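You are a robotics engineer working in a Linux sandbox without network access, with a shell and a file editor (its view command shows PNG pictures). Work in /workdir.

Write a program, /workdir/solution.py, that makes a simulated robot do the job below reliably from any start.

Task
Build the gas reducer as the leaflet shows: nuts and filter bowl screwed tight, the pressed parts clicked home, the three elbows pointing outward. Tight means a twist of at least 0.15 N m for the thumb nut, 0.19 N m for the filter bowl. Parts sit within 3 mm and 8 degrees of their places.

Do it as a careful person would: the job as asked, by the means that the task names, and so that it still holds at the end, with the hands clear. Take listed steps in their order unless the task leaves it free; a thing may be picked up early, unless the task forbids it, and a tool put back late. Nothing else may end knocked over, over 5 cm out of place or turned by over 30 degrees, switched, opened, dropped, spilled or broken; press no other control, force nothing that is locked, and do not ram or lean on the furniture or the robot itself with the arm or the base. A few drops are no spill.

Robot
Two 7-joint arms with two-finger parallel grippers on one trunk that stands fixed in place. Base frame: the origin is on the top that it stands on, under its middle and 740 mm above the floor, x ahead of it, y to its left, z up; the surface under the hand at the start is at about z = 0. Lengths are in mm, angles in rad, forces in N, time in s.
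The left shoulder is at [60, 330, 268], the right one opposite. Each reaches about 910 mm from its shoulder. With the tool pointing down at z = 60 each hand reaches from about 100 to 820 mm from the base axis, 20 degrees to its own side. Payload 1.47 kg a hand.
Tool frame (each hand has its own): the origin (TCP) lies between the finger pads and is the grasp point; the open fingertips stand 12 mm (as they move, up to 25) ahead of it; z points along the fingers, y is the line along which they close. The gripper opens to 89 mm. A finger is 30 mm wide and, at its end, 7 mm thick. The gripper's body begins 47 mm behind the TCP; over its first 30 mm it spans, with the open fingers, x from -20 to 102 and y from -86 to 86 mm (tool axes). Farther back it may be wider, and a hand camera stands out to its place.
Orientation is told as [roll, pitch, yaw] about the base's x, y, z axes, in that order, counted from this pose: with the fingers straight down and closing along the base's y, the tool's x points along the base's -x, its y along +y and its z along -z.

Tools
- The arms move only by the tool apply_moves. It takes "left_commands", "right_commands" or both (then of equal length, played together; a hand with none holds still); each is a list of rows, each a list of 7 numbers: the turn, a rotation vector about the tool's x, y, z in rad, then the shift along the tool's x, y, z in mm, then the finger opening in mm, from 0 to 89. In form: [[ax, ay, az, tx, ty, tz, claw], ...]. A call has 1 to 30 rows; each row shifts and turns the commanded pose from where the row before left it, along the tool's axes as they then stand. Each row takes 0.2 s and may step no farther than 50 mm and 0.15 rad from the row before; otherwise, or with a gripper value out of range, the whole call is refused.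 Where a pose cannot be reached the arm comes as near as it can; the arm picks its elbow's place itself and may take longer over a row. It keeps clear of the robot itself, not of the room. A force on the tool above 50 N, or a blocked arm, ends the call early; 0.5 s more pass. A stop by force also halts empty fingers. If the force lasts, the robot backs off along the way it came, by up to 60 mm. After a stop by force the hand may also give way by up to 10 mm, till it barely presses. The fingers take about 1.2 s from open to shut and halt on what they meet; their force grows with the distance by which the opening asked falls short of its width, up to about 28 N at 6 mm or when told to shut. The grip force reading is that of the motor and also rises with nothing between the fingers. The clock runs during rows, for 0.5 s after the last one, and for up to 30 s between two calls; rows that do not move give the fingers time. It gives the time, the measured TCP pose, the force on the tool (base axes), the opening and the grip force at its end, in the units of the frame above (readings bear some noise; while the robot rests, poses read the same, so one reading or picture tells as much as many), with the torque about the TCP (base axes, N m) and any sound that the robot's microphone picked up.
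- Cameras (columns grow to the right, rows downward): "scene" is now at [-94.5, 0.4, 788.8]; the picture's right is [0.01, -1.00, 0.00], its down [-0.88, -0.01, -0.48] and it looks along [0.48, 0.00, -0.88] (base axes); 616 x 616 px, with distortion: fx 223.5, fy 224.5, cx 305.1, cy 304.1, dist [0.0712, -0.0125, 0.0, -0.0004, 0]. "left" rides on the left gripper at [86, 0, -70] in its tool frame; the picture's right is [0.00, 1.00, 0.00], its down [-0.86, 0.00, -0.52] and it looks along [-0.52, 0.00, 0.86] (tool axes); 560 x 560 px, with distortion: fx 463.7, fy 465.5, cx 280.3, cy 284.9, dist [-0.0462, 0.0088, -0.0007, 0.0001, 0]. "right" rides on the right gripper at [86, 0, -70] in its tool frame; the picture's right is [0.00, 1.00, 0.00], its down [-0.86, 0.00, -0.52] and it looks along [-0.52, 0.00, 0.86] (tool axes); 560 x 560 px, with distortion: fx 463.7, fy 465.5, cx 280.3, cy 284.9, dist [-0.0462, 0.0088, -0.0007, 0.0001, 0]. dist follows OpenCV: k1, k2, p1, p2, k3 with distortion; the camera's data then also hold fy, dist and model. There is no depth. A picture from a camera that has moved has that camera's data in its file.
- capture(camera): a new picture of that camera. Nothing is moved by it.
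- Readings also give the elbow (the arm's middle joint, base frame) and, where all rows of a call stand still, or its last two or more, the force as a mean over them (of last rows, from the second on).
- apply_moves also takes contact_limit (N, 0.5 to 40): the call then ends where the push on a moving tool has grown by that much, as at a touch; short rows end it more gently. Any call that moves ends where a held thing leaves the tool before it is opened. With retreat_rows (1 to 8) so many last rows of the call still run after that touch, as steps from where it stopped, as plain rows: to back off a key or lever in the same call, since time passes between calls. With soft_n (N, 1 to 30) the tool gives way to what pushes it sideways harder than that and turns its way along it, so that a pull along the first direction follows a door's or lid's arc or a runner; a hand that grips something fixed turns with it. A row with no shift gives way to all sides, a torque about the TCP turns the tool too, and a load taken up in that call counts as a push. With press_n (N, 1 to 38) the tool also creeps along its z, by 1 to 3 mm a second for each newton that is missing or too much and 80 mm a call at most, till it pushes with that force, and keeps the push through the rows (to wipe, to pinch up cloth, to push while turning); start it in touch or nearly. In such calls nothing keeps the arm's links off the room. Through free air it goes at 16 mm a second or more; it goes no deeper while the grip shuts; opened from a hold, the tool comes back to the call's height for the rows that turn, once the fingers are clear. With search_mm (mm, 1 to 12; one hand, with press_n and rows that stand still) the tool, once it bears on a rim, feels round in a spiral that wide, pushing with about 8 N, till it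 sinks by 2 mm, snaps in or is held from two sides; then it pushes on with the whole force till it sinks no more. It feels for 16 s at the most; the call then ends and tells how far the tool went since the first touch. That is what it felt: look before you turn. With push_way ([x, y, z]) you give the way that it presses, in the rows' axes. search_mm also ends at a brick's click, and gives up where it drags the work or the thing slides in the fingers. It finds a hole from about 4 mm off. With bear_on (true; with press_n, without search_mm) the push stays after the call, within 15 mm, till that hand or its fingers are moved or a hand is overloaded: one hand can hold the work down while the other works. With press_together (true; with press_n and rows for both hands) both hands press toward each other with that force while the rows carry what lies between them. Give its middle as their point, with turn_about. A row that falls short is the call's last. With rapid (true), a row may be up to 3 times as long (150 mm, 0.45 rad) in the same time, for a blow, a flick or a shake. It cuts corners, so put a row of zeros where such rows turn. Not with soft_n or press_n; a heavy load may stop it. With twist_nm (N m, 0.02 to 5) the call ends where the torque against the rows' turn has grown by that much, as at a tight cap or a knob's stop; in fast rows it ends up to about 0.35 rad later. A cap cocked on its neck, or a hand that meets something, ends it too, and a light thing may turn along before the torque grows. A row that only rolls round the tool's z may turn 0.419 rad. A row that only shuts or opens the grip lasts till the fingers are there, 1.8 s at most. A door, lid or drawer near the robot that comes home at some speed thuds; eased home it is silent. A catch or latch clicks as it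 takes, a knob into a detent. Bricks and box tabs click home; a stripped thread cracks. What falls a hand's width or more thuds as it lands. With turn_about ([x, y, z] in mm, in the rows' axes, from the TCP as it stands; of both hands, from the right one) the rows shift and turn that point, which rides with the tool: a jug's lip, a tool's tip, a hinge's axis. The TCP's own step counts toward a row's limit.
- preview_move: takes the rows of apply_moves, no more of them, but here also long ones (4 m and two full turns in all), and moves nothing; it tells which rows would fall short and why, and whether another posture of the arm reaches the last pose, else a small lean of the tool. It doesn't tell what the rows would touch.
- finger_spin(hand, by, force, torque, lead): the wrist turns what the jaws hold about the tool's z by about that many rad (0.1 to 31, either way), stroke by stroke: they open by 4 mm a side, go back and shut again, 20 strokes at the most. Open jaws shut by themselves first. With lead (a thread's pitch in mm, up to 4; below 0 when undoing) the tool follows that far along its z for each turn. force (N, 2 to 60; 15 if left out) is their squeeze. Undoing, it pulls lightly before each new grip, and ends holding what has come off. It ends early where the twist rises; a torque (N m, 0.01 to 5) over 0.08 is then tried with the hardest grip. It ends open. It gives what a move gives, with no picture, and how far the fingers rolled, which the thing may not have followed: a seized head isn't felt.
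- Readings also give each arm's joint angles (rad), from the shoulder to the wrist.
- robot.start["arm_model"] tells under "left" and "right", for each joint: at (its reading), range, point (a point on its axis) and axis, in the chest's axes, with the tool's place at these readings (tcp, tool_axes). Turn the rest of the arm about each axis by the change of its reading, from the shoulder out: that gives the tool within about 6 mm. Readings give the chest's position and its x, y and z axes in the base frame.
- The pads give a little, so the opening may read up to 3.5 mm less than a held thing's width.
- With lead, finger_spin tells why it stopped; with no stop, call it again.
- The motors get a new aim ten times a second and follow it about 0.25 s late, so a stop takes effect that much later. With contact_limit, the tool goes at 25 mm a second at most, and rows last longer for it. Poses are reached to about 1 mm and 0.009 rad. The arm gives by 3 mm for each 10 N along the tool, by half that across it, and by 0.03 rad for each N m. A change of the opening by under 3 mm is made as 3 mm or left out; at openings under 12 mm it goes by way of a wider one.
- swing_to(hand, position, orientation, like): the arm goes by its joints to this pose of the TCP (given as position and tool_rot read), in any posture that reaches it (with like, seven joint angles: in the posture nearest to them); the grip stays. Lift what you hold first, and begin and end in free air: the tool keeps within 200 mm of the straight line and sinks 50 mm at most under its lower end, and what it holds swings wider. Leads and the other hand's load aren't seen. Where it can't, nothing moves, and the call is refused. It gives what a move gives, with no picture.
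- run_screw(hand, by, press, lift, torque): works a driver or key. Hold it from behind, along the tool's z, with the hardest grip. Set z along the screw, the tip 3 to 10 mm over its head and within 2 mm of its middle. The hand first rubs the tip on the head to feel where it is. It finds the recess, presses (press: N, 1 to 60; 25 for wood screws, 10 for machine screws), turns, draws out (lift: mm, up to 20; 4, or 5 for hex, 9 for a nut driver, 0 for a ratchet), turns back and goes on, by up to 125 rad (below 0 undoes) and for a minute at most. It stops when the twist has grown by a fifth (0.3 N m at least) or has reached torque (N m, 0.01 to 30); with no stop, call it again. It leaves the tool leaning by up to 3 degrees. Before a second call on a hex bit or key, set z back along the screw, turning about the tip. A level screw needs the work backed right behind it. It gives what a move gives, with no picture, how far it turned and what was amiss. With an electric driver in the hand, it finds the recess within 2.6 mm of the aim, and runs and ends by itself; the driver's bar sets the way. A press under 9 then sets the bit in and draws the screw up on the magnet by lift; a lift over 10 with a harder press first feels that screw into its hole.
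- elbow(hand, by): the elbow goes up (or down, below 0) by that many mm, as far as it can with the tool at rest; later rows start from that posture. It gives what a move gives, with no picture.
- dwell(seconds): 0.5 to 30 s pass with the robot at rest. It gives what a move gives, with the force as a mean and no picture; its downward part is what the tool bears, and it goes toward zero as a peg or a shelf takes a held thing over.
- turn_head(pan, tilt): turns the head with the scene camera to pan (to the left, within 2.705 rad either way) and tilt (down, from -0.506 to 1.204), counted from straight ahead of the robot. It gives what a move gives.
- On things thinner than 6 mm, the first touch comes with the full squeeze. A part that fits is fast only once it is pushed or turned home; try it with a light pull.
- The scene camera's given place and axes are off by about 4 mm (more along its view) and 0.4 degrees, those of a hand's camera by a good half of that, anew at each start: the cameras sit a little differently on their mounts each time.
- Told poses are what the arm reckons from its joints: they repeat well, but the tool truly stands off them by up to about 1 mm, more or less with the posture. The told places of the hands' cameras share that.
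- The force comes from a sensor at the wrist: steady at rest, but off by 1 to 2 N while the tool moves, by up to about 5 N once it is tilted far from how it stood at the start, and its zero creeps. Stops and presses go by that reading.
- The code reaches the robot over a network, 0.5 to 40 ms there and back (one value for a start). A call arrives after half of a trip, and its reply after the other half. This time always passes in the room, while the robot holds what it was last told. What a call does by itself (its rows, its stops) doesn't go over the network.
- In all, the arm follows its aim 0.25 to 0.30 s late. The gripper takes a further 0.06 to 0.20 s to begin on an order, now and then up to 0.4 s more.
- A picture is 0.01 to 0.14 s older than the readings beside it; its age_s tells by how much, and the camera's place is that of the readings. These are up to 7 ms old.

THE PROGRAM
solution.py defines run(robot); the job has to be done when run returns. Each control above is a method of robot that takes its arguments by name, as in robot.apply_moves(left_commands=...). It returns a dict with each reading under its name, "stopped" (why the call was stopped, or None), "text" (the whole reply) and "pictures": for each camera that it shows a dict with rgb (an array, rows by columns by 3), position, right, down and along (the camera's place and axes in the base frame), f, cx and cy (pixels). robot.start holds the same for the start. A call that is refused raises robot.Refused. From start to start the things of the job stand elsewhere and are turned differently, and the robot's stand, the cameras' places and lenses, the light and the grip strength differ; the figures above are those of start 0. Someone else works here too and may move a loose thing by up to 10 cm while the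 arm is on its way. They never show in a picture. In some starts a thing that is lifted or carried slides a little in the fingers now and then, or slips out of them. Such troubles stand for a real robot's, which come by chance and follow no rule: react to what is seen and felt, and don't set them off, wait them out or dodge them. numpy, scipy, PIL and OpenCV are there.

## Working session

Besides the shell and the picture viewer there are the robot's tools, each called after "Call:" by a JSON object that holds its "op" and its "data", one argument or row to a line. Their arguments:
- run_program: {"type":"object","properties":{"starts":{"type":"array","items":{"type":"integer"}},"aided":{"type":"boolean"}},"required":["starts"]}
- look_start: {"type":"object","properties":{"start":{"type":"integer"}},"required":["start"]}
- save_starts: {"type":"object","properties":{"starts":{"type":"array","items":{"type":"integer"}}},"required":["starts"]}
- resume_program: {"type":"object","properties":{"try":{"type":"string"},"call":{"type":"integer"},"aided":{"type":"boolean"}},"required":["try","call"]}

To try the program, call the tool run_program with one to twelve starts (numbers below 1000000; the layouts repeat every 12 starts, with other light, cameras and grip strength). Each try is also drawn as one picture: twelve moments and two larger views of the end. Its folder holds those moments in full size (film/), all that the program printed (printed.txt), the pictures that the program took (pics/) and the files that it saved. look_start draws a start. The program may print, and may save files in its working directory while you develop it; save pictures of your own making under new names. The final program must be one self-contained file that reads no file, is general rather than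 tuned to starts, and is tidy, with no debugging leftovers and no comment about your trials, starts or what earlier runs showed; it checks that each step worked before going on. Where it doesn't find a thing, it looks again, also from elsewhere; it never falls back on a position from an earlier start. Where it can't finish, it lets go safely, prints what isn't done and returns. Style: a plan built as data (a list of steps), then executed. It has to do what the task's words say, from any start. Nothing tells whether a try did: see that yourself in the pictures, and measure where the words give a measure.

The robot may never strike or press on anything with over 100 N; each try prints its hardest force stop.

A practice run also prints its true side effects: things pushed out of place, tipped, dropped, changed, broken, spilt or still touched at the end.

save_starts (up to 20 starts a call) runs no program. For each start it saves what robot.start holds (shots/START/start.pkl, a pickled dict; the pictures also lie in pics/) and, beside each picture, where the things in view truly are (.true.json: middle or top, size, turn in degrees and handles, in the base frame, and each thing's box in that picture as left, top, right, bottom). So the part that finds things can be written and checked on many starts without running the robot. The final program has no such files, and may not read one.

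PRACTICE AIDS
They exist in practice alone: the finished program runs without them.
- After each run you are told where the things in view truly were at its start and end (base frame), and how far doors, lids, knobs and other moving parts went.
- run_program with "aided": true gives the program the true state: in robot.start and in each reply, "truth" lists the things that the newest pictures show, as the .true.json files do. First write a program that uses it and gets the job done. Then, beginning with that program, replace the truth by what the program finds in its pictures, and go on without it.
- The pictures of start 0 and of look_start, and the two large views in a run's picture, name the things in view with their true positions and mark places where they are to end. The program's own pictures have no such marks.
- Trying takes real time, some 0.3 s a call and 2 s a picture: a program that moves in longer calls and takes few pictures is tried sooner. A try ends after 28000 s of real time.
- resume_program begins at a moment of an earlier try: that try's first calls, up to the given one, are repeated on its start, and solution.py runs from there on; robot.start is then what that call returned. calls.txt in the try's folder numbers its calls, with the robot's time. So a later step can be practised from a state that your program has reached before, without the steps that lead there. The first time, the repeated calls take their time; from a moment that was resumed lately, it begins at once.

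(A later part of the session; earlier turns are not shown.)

```bash
cd /workdir && cat dev/src/35_scan.py dev/src/40_motion.py
```

```text
# ---------------------------------------------------------------- finding things in a picture

@dataclass(eq=False)
class Part:
    kind: Kind
    pose: Pose
    odds: dict = field(default_factory=dict)  # how well each kind matches what was seen, 1 for the best
    whole: bool = True
    view: View = None

    @property
    def thing(self):
        return self.kind.shape, self.pose

    @property
    def middle(self):
        return self.pose(self.kind.shape.middle)

    def overlaps(self, other):
        return norm((self.middle - other.middle)[:2]) < 0.6 * (self.kind.shape.radius + other.kind.shape.radius)


def pieces_of(things):
    return [(piece, pose) for shape, pose in things for piece in shape.pieces]


def table_outline(view):
    """The corners of the wooden top."""
    grid = np.stack(np.meshgrid(np.arange(-300, 1100, 5), np.arange(-1200, 1200, 5), 0.0), -1)[:, :, 0]
    wood = ndimage.binary_opening(view.sample(view.likeness("wood"), view.project(grid)) > 0.6, iterations=3)
    labels, count = ndimage.label(wood)
    if not count:
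        return None
    largest = labels == np.bincount(labels[wood]).argmax()
    return cv2.boxPoints(cv2.minAreaRect(grid[largest][:, :2].astype(np.float32)))


def floor_under(point, fixtures):
    """The height of what a loose part at this point lies on."""
    for shape, pose in fixtures:
        ground = shape.pieces[0].corners.reshape(-1, 3)
        x, y, _ = pose.inv(point)
        if shape in (BODY, BLOCK) and (ground.min(0)[:2] < (x, y)).all() and ((x, y) < ground.max(0)[:2]).all():
            return float(ground[:, 2].max())
    return 0.0


def refit(kind, pose, views, reaches, others=(), rocking=0.0):
    """Fits a part that rests on something; with rocking it may also stand higher, lower or aslant."""
    spins = kind.folds or abs(pose.axis[2]) < 0.98
    freedom = (5, 5, rocking * 20, rocking, rocking, 0.2 if spins else 0)
    return fit(kind.shape, pose, views, freedom, reaches, others)


class Scan:
    """A picture set against what is known to be in it; screens hide the table, fixtures may have parts on them."""

    def __init__(self, view, outline, screens, fixtures=()):
        self.view, self.fixtures = view, list(fixtures)
        self.open = self.on_table(outline) & ~view.covered(pieces_of([*screens, *view.fingers]), 6 if view.tool else 2)
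        self.open[[0, -1]] = self.open[:, [0, -1]] = False
        self.backdrop = view.likeness("wood")
        pieces = pieces_of(fixtures)
        for colour in {piece.colour for piece, _ in pieces}:
            there = view.covered([(piece, pose) for piece, pose in pieces if piece.colour == colour], 3)
            alike = ("grey", "black", "white", colour)
            self.backdrop = np.maximum(self.backdrop, there * np.minimum(sum(map(view.likeness, alike)), 1))
        self.gain = lru_cache(maxsize=None)(self.gain)

    def on_table(self, outline):
        columns, rows = (np.arange(1.5, size, 4) for size in self.view.size)
        points = self.view.on_level(np.stack(np.meshgrid(columns, rows), -1))[:, :2] - outline.mean(0)
        sides = np.diff(outline[:3], axis=0)
        inside = (np.abs(points @ unit(sides).T) < np.linalg.norm(sides, axis=1) / 2 - 12).all(1)
        return np.kron(inside.reshape(len(rows), -1), np.ones((4, 4), bool))

    def shows(self, points, margin=4):
        """Which points are in plain sight, with so many pixels to spare."""
        room = cv2.distanceTransform(self.open.astype(np.uint8), cv2.DIST_L2, 3)
        return (self.view.sample(room, self.view.project(points)) > margin) & self.view.sees(points, self.fixtures)

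    def gain(self, colour):
        """How much better this colour accounts for each pixel than what is known."""
        return (0.8 * self.view.likeness(colour) + 0.2 - self.backdrop) * self.open

    def placings(self, shape, turns, near, reach, floor=0.0):
        """For each turn of the shape: the area that it accounts for at best within reach, and its pose there."""
        view = self.view
        points, normals, colours, _ = shape.patches
        centre, eye = view.project(near[None])[0], view.pose.p
        cell = shape.spacing * 1.3
        step = cell * view.focal[0] / view.pose.inv(vec(*near[:2], shape.half[2]))[2]
        half, slide = int(shape.radius * 1.5 / cell) + 1, int(reach / cell) + 1
        offsets = np.arange(-half - slide, half + slide + 1) * step
        grid = np.stack(np.meshgrid(offsets, offsets), -1) + centre
        gains = [sum(view.sample(self.gain(colour), grid + np.multiply(shift, step)) / 4
                     for shift in itertools.product((-0.25, 0.25), repeat=2)) for colour in shape.palette]
        for R in turns:
            height = shape.resting(R, near, floor)(shape.middle)[2]
            pose = shape.resting(R, eye + (near - eye) * (height - eye[2]) / (near[2] - eye[2]), floor)
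            facing = ((pose.inv(eye) - points) * normals).sum(1) > 0
            local = (view.pose.inv @ pose)(points[facing])
            order = np.argsort(-local[:, 2])
            i, j = np.clip(((view.pixels(local[order]) - centre) / step).round().astype(int) + half, 0, 2 * half).T
            stamp = np.full((2 * half + 1,) * 2, -1)
            stamp[j, i] = colours[facing][order]
            areas = sum(cv2.matchTemplate(gain, np.float32(stamp == k), cv2.TM_CCORR) for k, gain in enumerate(gains))
            _, area, _, place = cv2.minMaxLoc(areas)
            middle = view.on_level(centre + np.subtract(place, slide) * step, height)[0]
            yield area * cell ** 2, shape.resting(R, middle, floor)

    def worth(self, shape, pose):
        """The area that the shape accounts for in this pose, and the area that it shows."""
        points, normals, colours, areas = shape.patches
        areas = areas * (unit(pose.inv(self.view.pose.p) - points) * normals).sum(1)
        shown = areas > 0
        shown[shown] = self.view.sees(pose(points[shown]), [(shape, pose), *self.fixtures])
        pixels = self.view.project(pose(points[shown]))
        gains = sum(self.view.sample(self.gain(name), pixels) * (colours[shown] == k)
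                    for k, name in enumerate(shape.palette))
        return float(gains @ areas[shown]), float(areas[shown].sum())

    def locate(self, shape, places):
        """The fit of a large thing that stands roughly square to the robot and near one of the places."""
        turns = [turn(EZ * yaw) for yaw in np.linspace(-0.6, 0.6, 13)]
        hits = [max(self.placings(shape, turns[::3], place, 110), key=first) for place in places]
        fits = []
        for _, pose in sorted(hits, key=first)[-6:]:
            area, pose = max(self.placings(shape, turns, pose(shape.middle), 40), key=first)
            found = fit(shape, pose, [self.view], (15, 15, 0, 0, 0, 0.1), (5, 3, 2))
            fits.append((area * found.score ** 2, found))
        return max(fits, key=first)[1]

    def identify(self, blob, kinds):
        """The part that best accounts for a patch of pixels, if any does."""
        view = self.view
        pixels = np.argwhere(blob)[:, ::-1]
        near = view.on_level(pixels.mean(0), 10)[0]
        floor = floor_under(near, self.fixtures)
        scale = view.focal[0] / view.pose.inv(near)[2]
        area, reach = len(pixels) / scale ** 2, np.ptp(pixels, axis=0).max() / scale / 2 + 6
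        hits = []
        for kind in kinds:
            alike = np.max([self.gain(colour)[blob] for colour in kind.shape.palette], 0).mean()
            if alike < 0.33 or kind.shape.radius ** 2 > 6 * area:
                continue
            for rest in kind.rests:
                count = 1 if abs(rest[2, 2]) > 0.99 and not kind.folds else 24
                turns = [turn(EZ * yaw) @ rest for yaw in yaws(count)[:6 if kind.folds * rest[2, 2] > 3.9 else None]]
                usual = rest is kind.rests[0] if kind.lies else rest[2, 2] > 0.99
                found = sorted(self.placings(kind.shape, turns, near, reach, floor), key=first, reverse=True)
                other_way = [hit for hit in found if norm(rotvec(hit[1].R.T @ found[0][1].R)) > 2.5]
                hits += [(worth * (1 if usual else 0.88), kind, pose, usual) for worth, pose in found[:1] + other_way[:1]]
        hits.sort(key=first, reverse=True)
        fits = []
        for rough, kind, pose, usual in hits[:8]:
            if rough > max(0.72 * hits[0][0], 25):
                found = refit(kind, pose, [view], (2 + 2 * scale, 2 + scale, 2), self.fixtures)
                worth, shown = self.worth(kind.shape, found.pose)
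                if worth > 0.3 * shown and found.score > 0.25:
                    fits.append((worth * (0.3 + found.score) * (1 if usual else 0.88), kind, found.pose))
        if not fits:
            return None
        best, kind, pose = max(fits, key=first)
        odds = {other: worth / best for worth, other, _ in sorted(fits, key=first)}
        return Part(kind, pose, odds, bool(self.open[ndimage.binary_dilation(blob, iterations=4)].all()))

    def parts(self, kinds):
        colours = {colour for kind in kinds for colour in kind.shape.palette}
        strange = cv2.GaussianBlur(np.max([self.gain(colour) for colour in colours], 0), (0, 0), 1.2)
        left, found = strange > 0.3, []
        least = 25 * (self.view.focal[0] / self.view.pose.p[2]) ** 2
        for _ in range(30):
            labels, count = ndimage.label(left)
            sizes = np.bincount(labels[left], minlength=1)
            if sizes.max() < least:
                break
            blob = labels == sizes.argmax()
            part = self.identify(blob, kinds)
            taken = self.view.covered(pieces_of([part.thing]), 3) if part else blob
            if part and (taken & blob).any():
                found.append(part)
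                for colour in colours:
                    self.gain(colour)[taken] = 0
            left &= ~(taken if (taken & blob).any() else blob)
        return found


# ---------------------------------------------------------------- the hand and what it must not meet

TRAVEL_HEIGHT = 62.0  # over the tallest loose part, wherever it may have been put


class Trouble(Exception):
    """A step did not go as meant; it may be tried again."""


def tip_reach(opening):
    """How far the fingertips stand ahead of the TCP."""
    return float(np.sqrt(55.0 ** 2 - (opening / 2 - 9) ** 2) - 30.0)


@lru_cache(maxsize=64)
def hand_balls(opening):
    """Balls (x, y, z, radius) in the tool frame that outline the hand."""
    tip, half = tip_reach(opening), opening / 2
    balls = []
    for side in (-1, 1):
        balls += [(x, side * (half + 3.3), tip - back, 3.4)
                  for x in np.linspace(-11.8, 11.8, 7) for back in (3.2, 7, 12, 19, 27, 36)]
        balls += [(x, side * (half + 9), tip - back, 3.3) for x in (-5, 0, 5) for back in (14, 21, 29, 37)]
        balls += [(x, side * (half + 11), tip - 47, 7) for x in (-9, 0, 9)]
        balls += [(0, side * (half + out), tip - back, 9) for out, back in ((24, 61), (40, 71), (32, 86))]
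    balls += [(0, y, z, r) for z, r, wide in ((-70, 24, 29), (-95, 31, 22), (-125, 38, 10)) for y in (-wide, 0, wide)]
    balls += [(-44, y, z, 15) for y in (-7, 7) for z in (-92, -110)]
    balls += [(95, 0, -85, 20), (72, 0, -102, 12), (52, 0, -115, 12), (0, 0, -160, 41), (0, 0, -200, 44)]
    return np.array(balls, float)


def placed(balls, *poses):
    return np.vstack([np.c_[pose(balls[:, :3]), balls[:, 3]] for pose in poses])


def clearance(balls, things, enough=20.0):
    """The least gap between the balls and any of the (shape, pose) pairs, counted up to enough."""
    gap = enough
    for shape, pose in things:
        local = (balls[:, :3] - pose.p) @ pose.R
        near = (np.abs(local - shape.middle) - shape.half).max(1) < balls[:, 3] + gap
        if near.any():
            distances, _ = shape.tree.query(local[near], distance_upper_bound=balls[near, 3].max() + gap)
            gap = min(gap, float((distances - balls[near, 3]).min()))
    return gap


def lowest(balls):
    return float((balls[:, 2] - balls[:, 3]).min())


# ---------------------------------------------------------------- arms

def straight(a, b, step=45.0, angle=0.14):
    """Poses from a (left out) to b, each within one row of the one before."""
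    about = rotvec(a.R.T @ b.R)
    count = int(max(1, np.ceil(norm(b.p - a.p) / step), np.ceil(norm(about) / angle)))
    return [Pose(a.p + (b.p - a.p) * t, a.R @ turn(about * t)) for t in np.arange(1, count + 1) / count]


def through(poses, **limits):
    return [pose for a, b in zip(poses, poses[1:]) for pose in straight(a, b, **limits)]


class Chain:
    """The arm's kinematics. Like the arm itself, it follows a path with the least joint motion."""

    def __init__(self, model, chest):
        self.zero = np.array(model["at"], float)
        self.range = np.array(model["range"], float)
        self.points = chest(model["point"])
        self.axes = unit(np.array(model["axis"], float) @ chest.R.T)
        self.tool = chest @ Pose(model["tcp"], np.array(model["tool_axes"]).T)
        self.foot = self.points[0] * (1, 1, 0)

    def forward(self, q):
        R, t = np.eye(3), np.zeros(3)
        points, axes = np.empty((7, 3)), np.empty((7, 3))
        for i in range(7):
            points[i], axes[i] = R @ self.points[i] + t, R @ self.axes[i]
            R = R @ turn(self.axes[i] * (q[i] - self.zero[i]))
            t = points[i] - R @ self.points[i]
        return Pose(t, R) @ self.tool, points, axes

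    def solve(self, q, goal, tidy=0):
        """Joints near q that reach the goal; for the first tidy rounds the elbow is also drawn upright."""
        for i in range(tidy + 12):
            tool, points, axes = self.forward(q)
            error = np.r_[(goal.p - tool.p) / 1000, cv2.Rodrigues(goal.R @ tool.R.T)[0].ravel()]
            if i >= tidy and norm(error) < 3e-4:
                return q
            J = np.r_[np.cross(axes, tool.p - points).T / 1000, axes.T]
            wish = -0.3 * q * (0, 0, 1, 0, 0, 0, 0) * (i < tidy)
            step = wish + J.T @ np.linalg.solve(J @ J.T + 1e-5 * np.eye(6), error - J @ wish)
            q = q + step * min(1.0, 0.5 / max(norm(step), 1e-9))
        return None

    def slack(self, q):
        """How far the joints are from their limits, and the wrist from standing over the shoulder."""
        wrist = self.forward(q)[1][5] - self.foot
        return min(*(q - self.range[:, 0]), *(self.range[:, 1] - q), (norm(wrist[:2]) - 100) / 300)

    def follow(self, q, poses):
        """The joints along a path, or None where it runs into a limit."""
        track, least = [], min(0.04, self.slack(q) - 0.005)
        for pose in poses:
            before, q = q, self.solve(q, pose)
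            if q is None or np.abs(q - before).max() > 0.7 or self.slack(q) < least:
                return None
            track.append(q)
        return track

    def keeps_clear(self, track, things):
        balls = []
        for q in track:
            elbow, wrist, flange = self.forward(q)[1][[3, 5, 6]]
            balls += [(*point, 72) for point in np.linspace(elbow, wrist, 5)] + [(*flange, 55)]
        return lowest(np.array(balls)) > 15 and clearance(np.array(balls), things, 6) > 5

    def reaches(self, pose, things):
        """Whether the pose can be had with the elbow up."""
        out = pose((0, 0, -190)) - self.foot
        if not 150 < norm(out[:2]) < 730:
            return False
        q = vec(heading(out), 0.2, 0, 2.0, 0, 1.0, self.polar(pose)[5] - np.pi)
        q[[0, 6]] *= self.axes[0, 2], -self.axes[0, 2]
        q = self.solve(q, pose, tidy=8)
        return q is not None and self.slack(q) > 0.06 and self.keeps_clear([q], things)

    def polar(self, pose):
        """Radius, bearing and height about the arm's foot; then the tool's lean and roll from that bearing."""
        out = pose.p - self.foot
        bearing = heading(out)
        R = turn(-EZ * bearing) @ pose.R
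        lean = swing(-EZ, R[:, 2])
        roll = Pose(R=lean.T @ R).yaw % (2 * np.pi)
        return vec(norm(out[:2]), bearing, out[2], *rotvec(lean)[:2], roll)

    def from_polar(self, values):
        radius, bearing, height, lean_x, lean_y, roll = values
        B = turn(EZ * bearing)
        return Pose(self.foot + B @ vec(radius, 0, height), B @ turn((lean_x, lean_y, 0)) @ attitude(roll))

    def arcs(self, start, goal, laps):
        """Ways round the arm's foot from start to goal, the low and short ones first."""
        a, b = self.polar(start), self.polar(goal)
        b[5] += 2 * np.pi * laps
        top = max(a[2], b[2])
        for radius, rise in ((None, 0), (None, 45), (None, 100), (330, 0), (330, 100), (None, 180), (330, 200)):
            over_a, over_b = a.copy(), b.copy()
            over_a[2] = over_b[2] = top + rise
            stations = [a, over_a, over_b, b]
            if radius:
                stations[2:2] = [np.r_[radius, over_a[1:]], np.r_[radius, over_b[1:]]]
            poses = [start]
            for u, v in zip(stations, stations[1:]):
                d = v - u
                length = norm((d[0], d[1] * max(u[0], v[0]), d[2]))
                count = int(np.ceil(max(length / 44, norm((d[3], d[4], d[5] + d[1])) / 0.125) - 0.01))
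                poses += [self.from_polar(u + d * (i + 1) / count) for i in range(count)]
            yield through(poses) or [goal]


class Arm:
    def __init__(self, robot, side):
        self.robot, self.side = robot, side
        start = robot.start
        chest = Pose(start["chest position"], np.array(start["chest axes"]).T)
        self.chain = Chain(start["arm_model"][side], chest)
        self.sign = float(np.sign(self.chain.foot[1]))
        self.mount = Mount()
        self.load = None
        self.note(start)
        self.claw = min(89.0, self.width)

    def note(self, reply):
        def read(name):
            return np.array(reply[f"{self.side}_{name}"], float)
        self.pose = Pose(read("position"), Rotation.from_euler("xyz", read("tool_rot")).as_matrix() @ DOWN)
        self.q, self.force, self.moment = read("joint angles"), read("wrist_force"), read("moment")
        self.width = float(read("grip_width"))
        self.reply = reply
        return reply

    def rows(self, poses):
        steps = [a.inv @ b for a, b in zip([self.pose] + poses, poses)]
        return [[*map(float, rotvec(step.R)), *map(float, step.p), float(self.claw)] for step in steps]

    def send(self, rows, **options):
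        for i in range(0, len(rows), 30):
            reply = self.note(self.robot.apply_moves(**{f"{self.side}_commands": rows[i:i + 30]}, **options))
            if reply["stopped"]:
                break
        return reply

    def still(self, count):
        return [[0.0] * 6 + [float(self.claw)]] * count

    def line(self, goal, step=45.0, rest=0, **options):
        return self.send(self.rows(straight(self.pose, goal, step)) + self.still(rest), **options)

    def settle(self, goal, within=0.35):
        """Comes to rest at the goal more exactly than a single move does."""
        for _ in range(4):
            off = (goal.p - self.pose.p) * (1, 1, 0.6)
            if norm(off) < within and norm(rotvec(self.pose.R.T @ goal.R)) < 0.006:
                break
            self.line(Pose(self.pose.p + (goal.p - self.pose.p) * (1 if norm(off) > 1.2 else 0.7), goal.R), rest=1)

    def grip(self, opening):
        self.claw = float(np.clip(opening, 0, 89))
        return self.send(self.still(3))

    def look(self):
        picture = self.robot.capture(camera=self.side)["pictures"][self.side]
        return View(picture, self.mount, self.pose, self.width)

    def links(self, with_hand=True):
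        """The arm as a row of (shape, pose) pairs."""
        joints = np.vstack([self.chain.forward(self.q)[1][[1, 2, 3, 5, 6]], self.pose((0, 0, -60))])
        joints = joints if with_hand else joints[:3]
        return [(ARM_LINK, Pose(point)) for point in np.r_[joints, spread(joints[:-1], joints[1:], 60)[0]]]

    def outline(self):
        balls = np.vstack([hand_balls(opening) for opening in {round(self.width), round(max(self.width, self.claw))}])
        return np.r_[balls, placed(self.load.kind.shape.balls, self.load.pose)] if self.load else balls

    def permits(self, *legs):
        """Asks the robot whether it would keep clear of itself on these legs of a path."""
        legs = [leg for leg in legs if leg]
        stride = sum(map(len, legs)) // (30 - len(legs)) + 1
        poses = [pose for leg in legs for pose in leg[::-stride][::-1]]
        try:
            reply = self.robot.preview_move(**{f"{self.side}_commands": self.rows(poses)})
        except self.robot.Refused:
            return False
        return "fall short" not in reply["text"]

    def routes(self, goal, things, then=(), start=None, outline=None):
        """Clear ways to the goal, each with its straight sequel through the poses in then and the last joints."""
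        pose, q = start or (self.pose, self.q)
        outline = self.outline() if outline is None else outline
        ends = placed(outline, pose, goal)
        room, height = clearance(ends, things, 16) - 1.5, min(lowest(ends) - 2, TRAVEL_HEIGHT)
        onward = through([goal, *then])
        roll = self.chain.polar(goal)[5] - self.chain.polar(pose)[5]
        for laps in (0, -np.sign(roll)):
            for path in self.chain.arcs(pose, goal, laps):
                swept = placed(outline, *through([pose] + path, step=14))
                if lowest(swept) < height or clearance(swept, things, room + 0.1) < room:
                    continue
                track = self.chain.follow(q, path + onward)
                if track and self.chain.keeps_clear(track[::-2], things):
                    yield path, onward, track[-1]
                elif laps:
                    break

    def route(self, goal, things, then=()):
        for path, onward, _ in itertools.islice(self.routes(goal, things, then), 0, 5, 2):
            if self.permits(path, onward):
                return path
        return None

    def travel(self, path, rest=2):
        reply = self.send(self.rows(path) + self.still(rest))
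        if reply["stopped"]:
            raise Trouble(f"the {self.side} arm was stopped: {reply['stopped']}")
        if norm(self.pose.p - path[-1].p) > 12 or norm(rotvec(self.pose.R.T @ path[-1].R)) > 0.08:
            raise Trouble(f"the {self.side} arm fell short")

    def tidy_elbow(self):
        """Brings the elbow back upright where it has drifted."""
        like = self.chain.solve(self.q, self.pose, tidy=40)
        if like is None or self.chain.slack(like) < 0.05 or np.abs(like - self.q).max() < 0.3:
            return
        angles = Rotation.from_matrix(self.pose.R @ DOWN).as_euler("xyz")
        try:
            self.note(self.robot.swing_to(hand=self.side, position=self.pose.p.tolist(),
                                          orientation=angles.tolist(), like=like.tolist()))
        except self.robot.Refused:
            pass
```

```bash
cd /workdir && cat dev/src/45_plan.py dev/src/50_bench.py; cat dev/harness.py dev/tools.py
```

```text
# ---------------------------------------------------------------- the plan

@dataclass(eq=False)
class Step:
    """A part and its place on the body. Heights are those of the part's underside."""
    kind: Kind
    place: tuple
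    seat: float  # when it is home
    mouth: float  # when it can first touch anything on its way down
    finish: str = None
    yaw: float = 0.0
    torque: float = 0.0

    @property
    def home(self):
        return flat_pose(*self.place, self.seat, self.yaw)


PLAN = [
    Step(BUNG, INLET_PORT, PORT_TOP - 9, PORT_TOP, "press"),
    Step(SENSOR, SENSOR_PORT, PORT_TOP - 9, PORT_TOP, "press"),
    Step(PIN, VALVE_SEAT, 30.1, 35.7),
    Step(LEVER, FORKS, 45.4, 52.2, yaw=np.pi / 2),
    Step(DIAPHRAGM, (0, 0), 53.75, RIM_TOP),
    Step(SPRING, (0, 0), 57.75, 75.75),
    Step(SPRING_SEAT, (0, 0), 82.45, 87.45),
    Step(COVER, (0, 0), RIM_TOP, 96.5),
    *(Step(NUT, stud, 64.8, 72.0, "screw", torque=0.15) for stud in STUDS),
    Step(CAP, (0, 0), 102.5, 111.5, "press"),
    Step(ELEMENT, FILTER_POST, 37.8, 75.5),
    Step(MAGNET, FILTER_POST, 63.8, 75.5),
    Step(BOWL, FILTER_POST, 32.0, 75.5, "screw", torque=0.19),
    Step(GAS_ELBOW, GAS_PORT, PORT_TOP - 9, PORT_TOP, "press", yaw=np.pi),
    *(Step(WATER_ELBOW, port, PORT_TOP - 9, PORT_TOP, "press", yaw=-np.pi / 2) for port in WATER_PORTS),
]


# ---------------------------------------------------------------- looking round

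class Bench:
    """Both arms, and what their cameras have found on the table."""

    def __init__(self, robot):
        self.robot = robot
        self.arms = [Arm(robot, side) for side in ("left", "right")]
        self.busy = list(self.arms)
        self.trunk = [(HEAD_POLE, Pose())] + [(ARM_FOOT, Pose(arm.chain.foot)) for arm in self.arms]
        self.outline = None
        self.fixtures = {}
        self.loose = []
        self.built = {}  # step: the pose of its part on the body

    @property
    def body(self):
        return self.fixtures[BODY]

    def assembly(self):
        return [(step.kind.shape, self.body @ pose) for step, pose in self.built.items()]

    def things(self, without=None):
        return [*self.trunk, *self.fixtures.items(), *self.assembly(),
                *(part.thing for part in self.loose if part is not without)]

    def park(self, arm):
        for bearing, radius in ((0.75, 430), (0.6, 380), (1.0, 480)):
            path = arm.route(arm.chain.from_polar((radius, bearing * arm.sign, 330, 0, 0, np.pi)), self.things())
            if path:
                arm.travel(path, rest=0)
                if abs(arm.q[2]) > 0.8:
                    arm.tidy_elbow()
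                self.busy = [other for other in self.busy if other is not arm]
                return
            arm.line(arm.pose.raised(max(0, 280 - arm.pose.p[2])))
            arm.tidy_elbow()
        raise Trouble(f"the {arm.side} arm finds no way to its side")

    def use(self, arm):
        for other in self.busy:
            if other is not arm:
                self.park(other)
        self.busy = [arm]

    def go(self, arm, goal, then=()):
        self.use(arm)
        path = arm.route(goal, self.things(), then)
        if path:
            arm.travel(path)
        return bool(path)

    def effort(self, arm, pose):
        """A rough price for bringing this arm to the pose."""
        radius = norm((pose((0, 0, -190)) - arm.chain.foot)[:2])
        return max(0, 270 - radius, radius - 560) / 100 + (abs(arm.chain.polar(pose)[5] - np.pi) / 2.4) ** 4

    def watch(self, point, distance, tilts=(0.0, 0.3, -0.3), along=None, arms=None, without=None):
        """A picture of the point from the handiest viewpoint, if possible looking along the given heading."""
        things = self.things(without)
        options = []
        for arm, yaw, (rank, tilt) in itertools.product(arms or self.arms, yaws(16), enumerate(tilts)):
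            goal = viewpoint(point, distance, yaw, tilt)
            price = self.effort(arm, goal) + rank + (arm not in self.busy) * 0.8 + abs(wrap(yaw - arm.pose.yaw)) / 6
            if along:
                price += 3 * min(abs(wrap(yaw - wanted)) for wanted in along)
            options.append((price, arm, goal))
        for _, arm, goal in sorted(options, key=first):
            balls = placed(hand_balls(89), goal)
            if lowest(balls) < TRAVEL_HEIGHT or clearance(balls, things) < 12 or not arm.chain.reaches(goal, things):
                continue
            if any(shape.hides(pose.inv(goal(LENS_PLACE)), pose.inv([point]))[0] for shape, pose in things):
                continue
            arm.claw = 89.0
            if self.go(arm, goal):
                return arm.look()
        return None

    def links(self, view):
        return [link for arm in self.arms for link in arm.links(with_hand=arm.mount is not view.mount)]

    def find_fixtures(self):
        """Finds the table, the body, the leaflet and the parts plate with the head's camera."""
        for arm in self.busy:
            self.park(arm)
        for pan in (None, 0.0, 0.5, -0.5):
            if pan is not None:
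                self.robot.turn_head(pan=pan, tilt=1.0)
            view = View(self.robot.capture(camera="scene")["pictures"]["scene"], Mount())
            self.outline, self.fixtures = table_outline(view), {}
            for shape, rows in ((BODY, (220, 420)), (LEAFLET, (480, 660)), (BLOCK, (220, 420))):
                if self.outline is not None:
                    scan = Scan(view, self.outline, self.things() + self.links(view))
                    found = scan.locate(shape, [vec(x, y, shape.half[2]) for x in rows for y in range(-500, 501, 200)])
                    dbg('fixture', found.pose.p, round(found.pose.yaw, 2), round(found.score, 2))
                    if found.score > 0.45:
                        self.fixtures[shape] = found.pose
            if len(self.fixtures) == 3:
                return
        if BODY not in self.fixtures or LEAFLET not in self.fixtures:
            raise Trouble("the reducer's body and its leaflet are not both in sight")

    def calibrate(self, arm):
        """Learns how the hand's camera sits from pictures of the body, and with that the body's place."""
        ahead = heading(self.body.p - arm.chain.foot) + np.pi
        views = [self.watch(self.body((0, 0, RIM_TOP)), distance, tilts, [ahead + roll], [arm])
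                 for distance, roll, tilts in ((200, 1.6, (0, 0.2)), (300, 0, (LENS_TILT, 0.3, 0)),
                                               (200, -1.6, (-0.2, 0, 0.2)))]
        views = sorted(filter(None, views), key=lambda view: view.pose.p[2])
        if len(views) < 2:
            raise Trouble(f"the {arm.side} camera cannot be brought over the body")
        turns = [turn(EZ * yaw) @ self.body.R for yaw in np.linspace(-0.1, 0.1, 9)]
        scan = Scan(views[-1], self.outline, self.trunk)
        pose = max(scan.placings(BODY, turns, self.body(BODY.middle), 40), key=first)[1]
        pose = fit(BODY, pose, views[-1:], (10, 10, 0, 0, 0, 0.05), (10, 6, 3)).pose
        for reaches in ((12, 8, 5, 3, 2, 2), (24, 18, 12, 8, 5, 3, 2, 2)):
            arm.mount.error = Pose()
            found = fit(BODY, pose, views, (5, 5, 0.4, 0, 0, 0.03), reaches, mount=arm.mount)
            dbg('calibrate', arm.side, found.pose.p, round(found.score, 2), arm.mount.error.p)
            if found.score > 0.55:
                shift = (found.pose.p - self.body.p) * (1, 1, 0)
                self.fixtures = {shape: pose.shifted(shift) for shape, pose in self.fixtures.items()}
                self.fixtures[BODY] = found.pose
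                return
        raise Trouble(f"the body does not show clearly to the {arm.side} camera")

    def scan(self, view):
        if BLOCK in self.fixtures and view.sees(self.fixtures[BLOCK](BLOCK.corners)).mean() > 0.6:
            found = fit(BLOCK, self.fixtures[BLOCK], [view], (5, 5, 0, 0, 0, 0.03), (12, 6, 3))
            if found.score > 0.5:
                self.fixtures[BLOCK] = found.pose
        screens = [*self.trunk, *self.links(view), (LEAFLET, self.fixtures[LEAFLET])]
        stands = [(shape, pose) for shape, pose in self.fixtures.items() if shape is not LEAFLET]
        return Scan(view, self.outline, screens, stands + self.assembly())

    def take_in(self, view):
        """Brings the list of loose parts up to date with a picture, and returns the parts wholly shown in it."""
        scan = self.scan(view)
        fresh = [part for part in scan.parts(KINDS) if not self.behind_leaflet(part.middle[None])[0]]
        whole = [part for part in fresh if part.whole]
        self.loose = whole + [part for part in self.loose
                              if not any(map(part.overlaps, whole)) and not scan.shows(part.pose(part.kind.shape.balls[:, :3])).all()]
        self.loose += [part for part in fresh if not any(map(part.overlaps, self.loose))]
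        dbg('seen', *(f'{p.kind.name}{p.middle[:2].round()}{p.pose.axis[2]:.0f}{"" if p.whole else "?"}' for p in fresh))
        return [part for part in fresh if part in self.loose]

    def behind_leaflet(self, points):
        x, y, _ = self.fixtures[LEAFLET].inv(points).T
        return (x > 0) & (np.abs(y) < 225)

    def survey(self, near, enough):
        """Looks the table over from above, from near a point outward, until enough() or all of it is seen."""
        corner, a, _, b = self.outline
        u, v = (np.linspace(0.03, 0.97, int(norm(side - corner) / 20)) for side in (a, b))
        cells = (corner + u[:, None, None] * (a - corner) + v[:, None] * (b - corner)).reshape(-1, 2)
        cells = np.c_[cells, np.full(len(cells), 15.0)]
        ranges = np.array([np.linalg.norm(cells - pose.p, axis=1) for _, pose in self.trunk])
        cells = cells[(ranges.min(0) > 95) & (ranges[1:].min(0) < 760) & (cells[:, 0] > 0) & ~self.behind_leaflet(cells)
                      & (np.linalg.norm(cells - self.body.p, axis=1) > 90)]
        for _ in range(18):
            if enough() or len(cells) < 6:
                return
            weights = 1 / (1 + (np.linalg.norm(cells - near, axis=1) / 380) ** 6)
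            close = np.linalg.norm(cells[::3, None] - cells, axis=2) < 190
            handy = 1 + 2.0 * (cells[::3, 1] * self.busy[0].sign > -60 if self.busy else 0)
            around = close[np.argmax(close @ weights * handy)]
            target = cells[np.linalg.norm(cells - np.average(cells[around], 0, weights[around]), axis=1).argmin()]
            view = self.watch(target, 400, (LENS_TILT, 0.3, 0.0))
            left = np.linalg.norm(cells - target, axis=1) > (30 if view else 90)
            if view:
                self.take_in(view)
                left &= ~self.scan(view).shows(cells, margin=22)
            cells = cells[left]

    def inspect(self, part):
        """Looks at a part closely; returns the picture and what shows in it."""
        lengthwise = [heading(part.pose.axis), heading(-part.pose.axis)] if abs(part.pose.axis[2]) < 0.5 else None
        for distance in (205, 270):
            view = self.watch(part.middle, distance, along=None if part.kind.folds else lengthwise, without=part)
            if view:
                self.loose = [other for other in self.loose if other is not part]
                return view, self.take_in(view)
        return None, []

    def find(self, kind, near):
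        """A loose part of this kind, freshly seen from close by."""
        tried = []

        def suspects():
            parts = [part for part in self.loose if part.odds.get(kind, 0) > 0.6
                     and sum(norm(part.middle - spot) < 15 for spot in tried) < 1 + (part.kind is kind)]
            return sorted(parts, key=lambda part: (-part.odds[kind], not part.whole, norm(part.middle - near)))

        for _ in range(8):
            self.survey(near, suspects)
            if not suspects():
                break
            suspect = suspects()[0]
            near = suspect.middle
            tried.append(near)
            view, parts = self.inspect(suspect)
            for part in parts:
                if part.kind is kind and norm(part.middle - near) < 25:
                    part.view = view
                    return part
        raise Trouble(f"no {kind.name} is to be seen")




# ================= development harness (not part of the final program)
import pickle as _pk, time as _tm, sys as _sys
np.set_printoptions(precision=2, suppress=True, linewidth=170)
class _Tap:
    def __init__(s, robot):
        s._r = robot; s.start = robot.start; s.Refused = robot.Refused; s.n = 0; s.shots = []; s.f = open('log.txt', 'w'); s.truth = {}; s.t0=_tm.time(); s.wait=0
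    def __getattr__(s, name):
        fn = getattr(s._r, name)
        def call(**kw):
            short = {k: (v if not k.endswith('commands') else (len(v), np.round(np.sum(v, 0)[:6], 2).tolist(), v[-1][6])) for k, v in kw.items()}
            t=_tm.time()
            try: r = fn(**kw)
            except s.Refused as e:
                s.f.write(f'REFUSED {name} {short} {e}\n'); raise
            finally: s.wait+=_tm.time()-t
            s.n += 1
            h = kw.get('hand') or next((k[:-9] for k in kw if k.endswith('_commands')), None)
            extra = [l for l in r['text'].split('\n') if not l.startswith(('left_', 'right_', 'time', 'chest', 'head', 'left joints', 'right joints'))]
            st = ''
            if h and h + '_position' in r:
                st = ' '.join(str(r[h + '_' + k]).replace(' ', '') for k in ('position', 'tool_rot', 'wrist_force', 'moment', 'grip_width', 'grip_force')) + ' q' + str(np.round(r[h + '_joint angles'], 1).tolist()).replace(' ', '')
            if name == 'capture': st = f'#{len(s.shots)}'; extra = []; s.shots.append(dict(n=s.n, cam=kw['camera'], truth=r.get('truth')))
            s.f.write(f"{s.n} t{r.get('time')} {name} {str(short).replace(' ','').replace('_commands','')} -> {st} {' | '.join(extra)}\n"); s.f.flush()
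            return r
        return call
_TAP = None
_look = Arm.look
def _look2(self):
    v = _look(self); v.index = len(_TAP.shots) - 1; v.truth = _TAP.shots[-1]['truth']
    _TAP.shots[-1].update(tool=(self.pose.p, self.pose.R), opening=self.width, q=self.q, mount=(self.mount.error.p, self.mount.error.R), by=_sys._getframe(1).f_code.co_name)
    return v
Arm.look = _look2
_print = print
def print(*a, quiet=False):
    if _TAP: _TAP.f.write('## ' + ' '.join(map(str, a)) + '\n'); _TAP.f.flush()
    if not quiet: _print(*a)
def dbg(*a): print(*a, quiet=True)
_inner = run
def run(robot):
    global _TAP
    _TAP = _Tap(robot)
    try: _inner(_TAP)
    finally:
        _pk.dump(_TAP.shots, open('shots.pkl', 'wb')); print(f'real {_tm.time()-_TAP.t0:.0f}s, in calls {_TAP.wait:.0f}s, pictures {len(_TAP.shots)}')
import glob,pickle,sys,os,json,time
for _f in sorted(glob.glob('/workdir/dev/src/*.py')): exec(compile(open(_f).read(),_f,'exec'))
np.set_printoptions(precision=2,suppress=True,linewidth=170)
def load(f): return pickle.load(open(f,'rb'))
def campose(d):
    U,_,V=np.linalg.svd(np.array([d['right'],d['down'],d['along']]).T); return Pose(d['position'],U@V)
def Kof(d): return np.array([[d['f'],0,d['cx']],[0,d['fy'],d['cy']],[0,0,1]])
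def proj(d,P,corr=None):
    C=campose(d) if corr is None else campose(d)@corr
    X=C.inv(np.reshape(P,(-1,3)));x,y=X[:,0]/X[:,2],X[:,1]/X[:,2];k1,k2,p1,p2,k3=d['dist'];r=x*x+y*y;g=1+r*(k1+r*(k2+r*k3))
    return np.c_[d['f']*(x*g+2*p1*x*y+p2*(r+2*x*x))+d['cx'],d['fy']*(y*g+p1*(r+2*y*y)+2*p2*x*y)+d['cy']]
def ortho(d,o,ex,ey,xr,yr,s=6,step=10,corr=None,gamma=1,label=''):
    xs=np.arange(xr[0],xr[1],1/s);ys=np.arange(yr[1],yr[0],-1/s);X,Y=np.meshgrid(xs,ys)
    uv=proj(d,o+X[...,None]*ex+Y[...,None]*ey,corr).reshape(*X.shape,2).astype(np.float32)
    im=cv2.remap(np.ascontiguousarray(d['rgb'][...,::-1]),uv[...,0],uv[...,1],cv2.INTER_CUBIC)
    im=(255*(im/255.)**gamma).astype(np.uint8);ov=im.copy()
    for x in np.arange(np.ceil(xr[0]/step)*step,xr[1],step): c=int(round((x-xr[0])*s));cv2.line(ov,(c,0),(c,9999),(255,255,0),1)
    for y in np.arange(np.ceil(yr[0]/step)*step,yr[1],step): c=int(round((yr[1]-y)*s));cv2.line(ov,(0,c),(9999,c),(255,255,0),1)
    im=cv2.addWeighted(im,.7,ov,.3,0)
    for x in np.arange(np.ceil(xr[0]/step)*step,xr[1],step): cv2.putText(im,'%g'%x,(int((x-xr[0])*s)+1,im.shape[0]-3),0,.38,(0,0,255),1)
    for y in np.arange(np.ceil(yr[0]/step)*step,yr[1],step): cv2.putText(im,'%g'%y,(1,int((yr[1]-y)*s)-1),0,.38,(0,0,255),1)
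    cv2.putText(im,label,(40,14),0,.5,(0,255,255),1)
    return im
def mont(ims,c=3,o='/tmp/a.png',s=1):
    h=max(i.shape[0] for i in ims);w=max(i.shape[1] for i in ims);c=min(c,len(ims));r=-(-len(ims)//c)
    W=np.zeros((h*r,w*c,3),np.uint8)
    for k,i in enumerate(ims): W[k//c*h:k//c*h+i.shape[0],k%c*w:k%c*w+i.shape[1]]=i
    if s!=1: W=cv2.resize(W,None,fx=s,fy=s,interpolation=cv2.INTER_AREA)
    cv2.imwrite(o,W)
def toolpose(st,h): return Pose(st[h+'_position'],Rotation.from_euler('xyz',st[h+'_tool_rot']).as_matrix()@DOWN)
def rundir(n,start=None):
    return sorted(glob.glob(f'/workdir/runs/{int(n):03d}_start{"*" if start is None else start}'))[0]
class Run:
    def __init__(s,n,start=None):
        s.dir=rundir(n,start); s.shots=load(s.dir+'/shots.pkl')
        s.files=sorted((f for f in glob.glob(s.dir+'/pics/*.png') if not os.path.basename(f).startswith('000_')),key=lambda f:int(os.path.basename(f).split('_')[0]))
        assert len(s.files)==len(s.shots),(len(s.files),len(s.shots))
        s.mounts={h:Mount() for h in('left','right','scene')}
        for sh in s.shots:
            if 'mount' in sh: s.mounts[sh['cam']].error=Pose(*sh['mount']);s.mounts[sh['cam']].zoom=sh.get('zoom',1)
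    def pic(s,i):
        d=json.load(open(s.files[i][:-3]+'json'));d['rgb']=cv2.imread(s.files[i])[...,::-1];return d
    def view(s,i):
        sh=s.shots[i];v=View(s.pic(i),s.mounts[sh['cam']],Pose(*sh['tool']) if 'tool' in sh else None,sh.get('opening'));v.index=i;v.truth=sh['truth'];return v
    def show(s,idx,c=4,sc=.7,o='/tmp/a.png',crop=None,z=1):
        ims=[]
        for i in idx:
            im=cv2.imread(s.files[i])
            if s.shots[i]['cam']!='scene': im=im[::-1,::-1]
            if crop: im=im[crop[1]:crop[3],crop[0]:crop[2]]
            im=cv2.resize(np.ascontiguousarray(im),None,fx=sc,fy=sc,interpolation=cv2.INTER_AREA if sc<1 else cv2.INTER_CUBIC)
            cv2.putText(im,f"{i} {s.shots[i].get('by','')}",(3,14),0,.5,(0,255,255),1);ims.append(im)
        mont(ims,c,o)
def overlay(v,things,z=2,centre=None,half=None,others=(),label='',raw=False):
    im=v.rgb[...,::-1]
    o=np.zeros(2)
    if centre is not None:
        c=v.project(np.array([centre]))[0];o=np.round(c-half);im=cv2.warpAffine(im,np.array([[1,0,-o[0]],[0,1,-o[1]]]),(2*half,2*half))
    im=cv2.resize(np.ascontiguousarray(im),None,fx=z,fy=z,interpolation=cv2.INTER_CUBIC)
    im=(255*(im/255.)**.8).astype(np.uint8)
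    for k,(sh,po) in enumerate([] if raw else things):
        i=v.contour(sh,po,[t for j,t in enumerate(things) if j!=k]+list(others))
        for u in ((v.project(po(sh.points[i]))-o+.5)*z-.5).round().astype(int):
            if 0<=u[0]<im.shape[1] and 0<=u[1]<im.shape[0]: im[u[1]:u[1]+1+(z>1),u[0]:u[0]+1+(z>1)]=[(0,255,0),(255,0,255),(255,255,0)][k%3]
    if v.tool: im=np.ascontiguousarray(im[::-1,::-1])
    cv2.putText(im,label,(3,14),0,.45,(0,0,0),3);cv2.putText(im,label,(3,14),0,.45,(0,255,255),1)
    return im
def vortho(r,i,*a,**k):
    m=r.mounts[r.shots[i]['cam']];d=r.pic(i);return ortho(d,*a,corr=m.error,**k)
def fitparams(make,par,groups,free,reaches=(4,3,2,2),prior=.02):
    """groups: list of (views,pose,others). Fits the named shape parameters."""
    global spread
    par=dict(par);sp=spread
    for reach in reaches:
        log=[]
        def rec(a,b,s):
            p,o,l=sp(a,b,s);log.append((o,((p-a[o])*(b-a)[o]).sum(1)/((b-a)[o]**2).sum(1),l));return p,o,l
        spread=rec;sh=make(**par)
        D=[]
        for k in free:
            it=iter(log)
            def rep(a,b,s):
                o,t,l=next(it);return a[o]+(b-a)[o]*t[:,None],o,l
            spread=rep;D.append((make(**{**par,k:par[k]+.01}).points-sh.points)/.01)
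        spread=sp;Js=[];rs=[];ws=[]
        for views,pose,others in groups:
            for v in views:
                i=v.contour(sh,pose,others);m=v.match(sh,pose,i,reach);r=m.misses(pose,Pose());P=m.points;J=[]
                for d in D: m.points=P+d[i]*.01;J.append((m.misses(pose,Pose())-r)/.01)
                Js.append(np.array(J).T);rs.append(r);ws.append(m.trust*m.lengths)
        J=np.vstack(Js);r=np.concatenate(rs);w0=np.concatenate(ws);left=r
        for _ in range(4):
            w=w0/(1+(left/(.35*reach))**2)**2;st=-np.linalg.solve((J.T*w)@J+np.eye(len(free))*prior*100,(J.T*w)@r);left=r+J@st
        for k,s in zip(free,st): par[k]=round(par[k]+float(s),2)
    return par
def cal0(r):
    B,M=load('/workdir/dev/cal0z.pkl')
    for h in M: r.mounts[h].error=Pose(*M[h][:2])
    return r
KN={k.name:k for k in list(globals().values()) if isinstance(k,Kind)};KN['reducer cover']=COVER
def truths(r):
    T=[]
    for sh in r.shots:
        for t in sh['truth'] or []:
            if not any(t['name']==u['name'] and norm(np.subtract(t['centre'],u['centre']))<5 for u in T): T.append(t)
    return T
```

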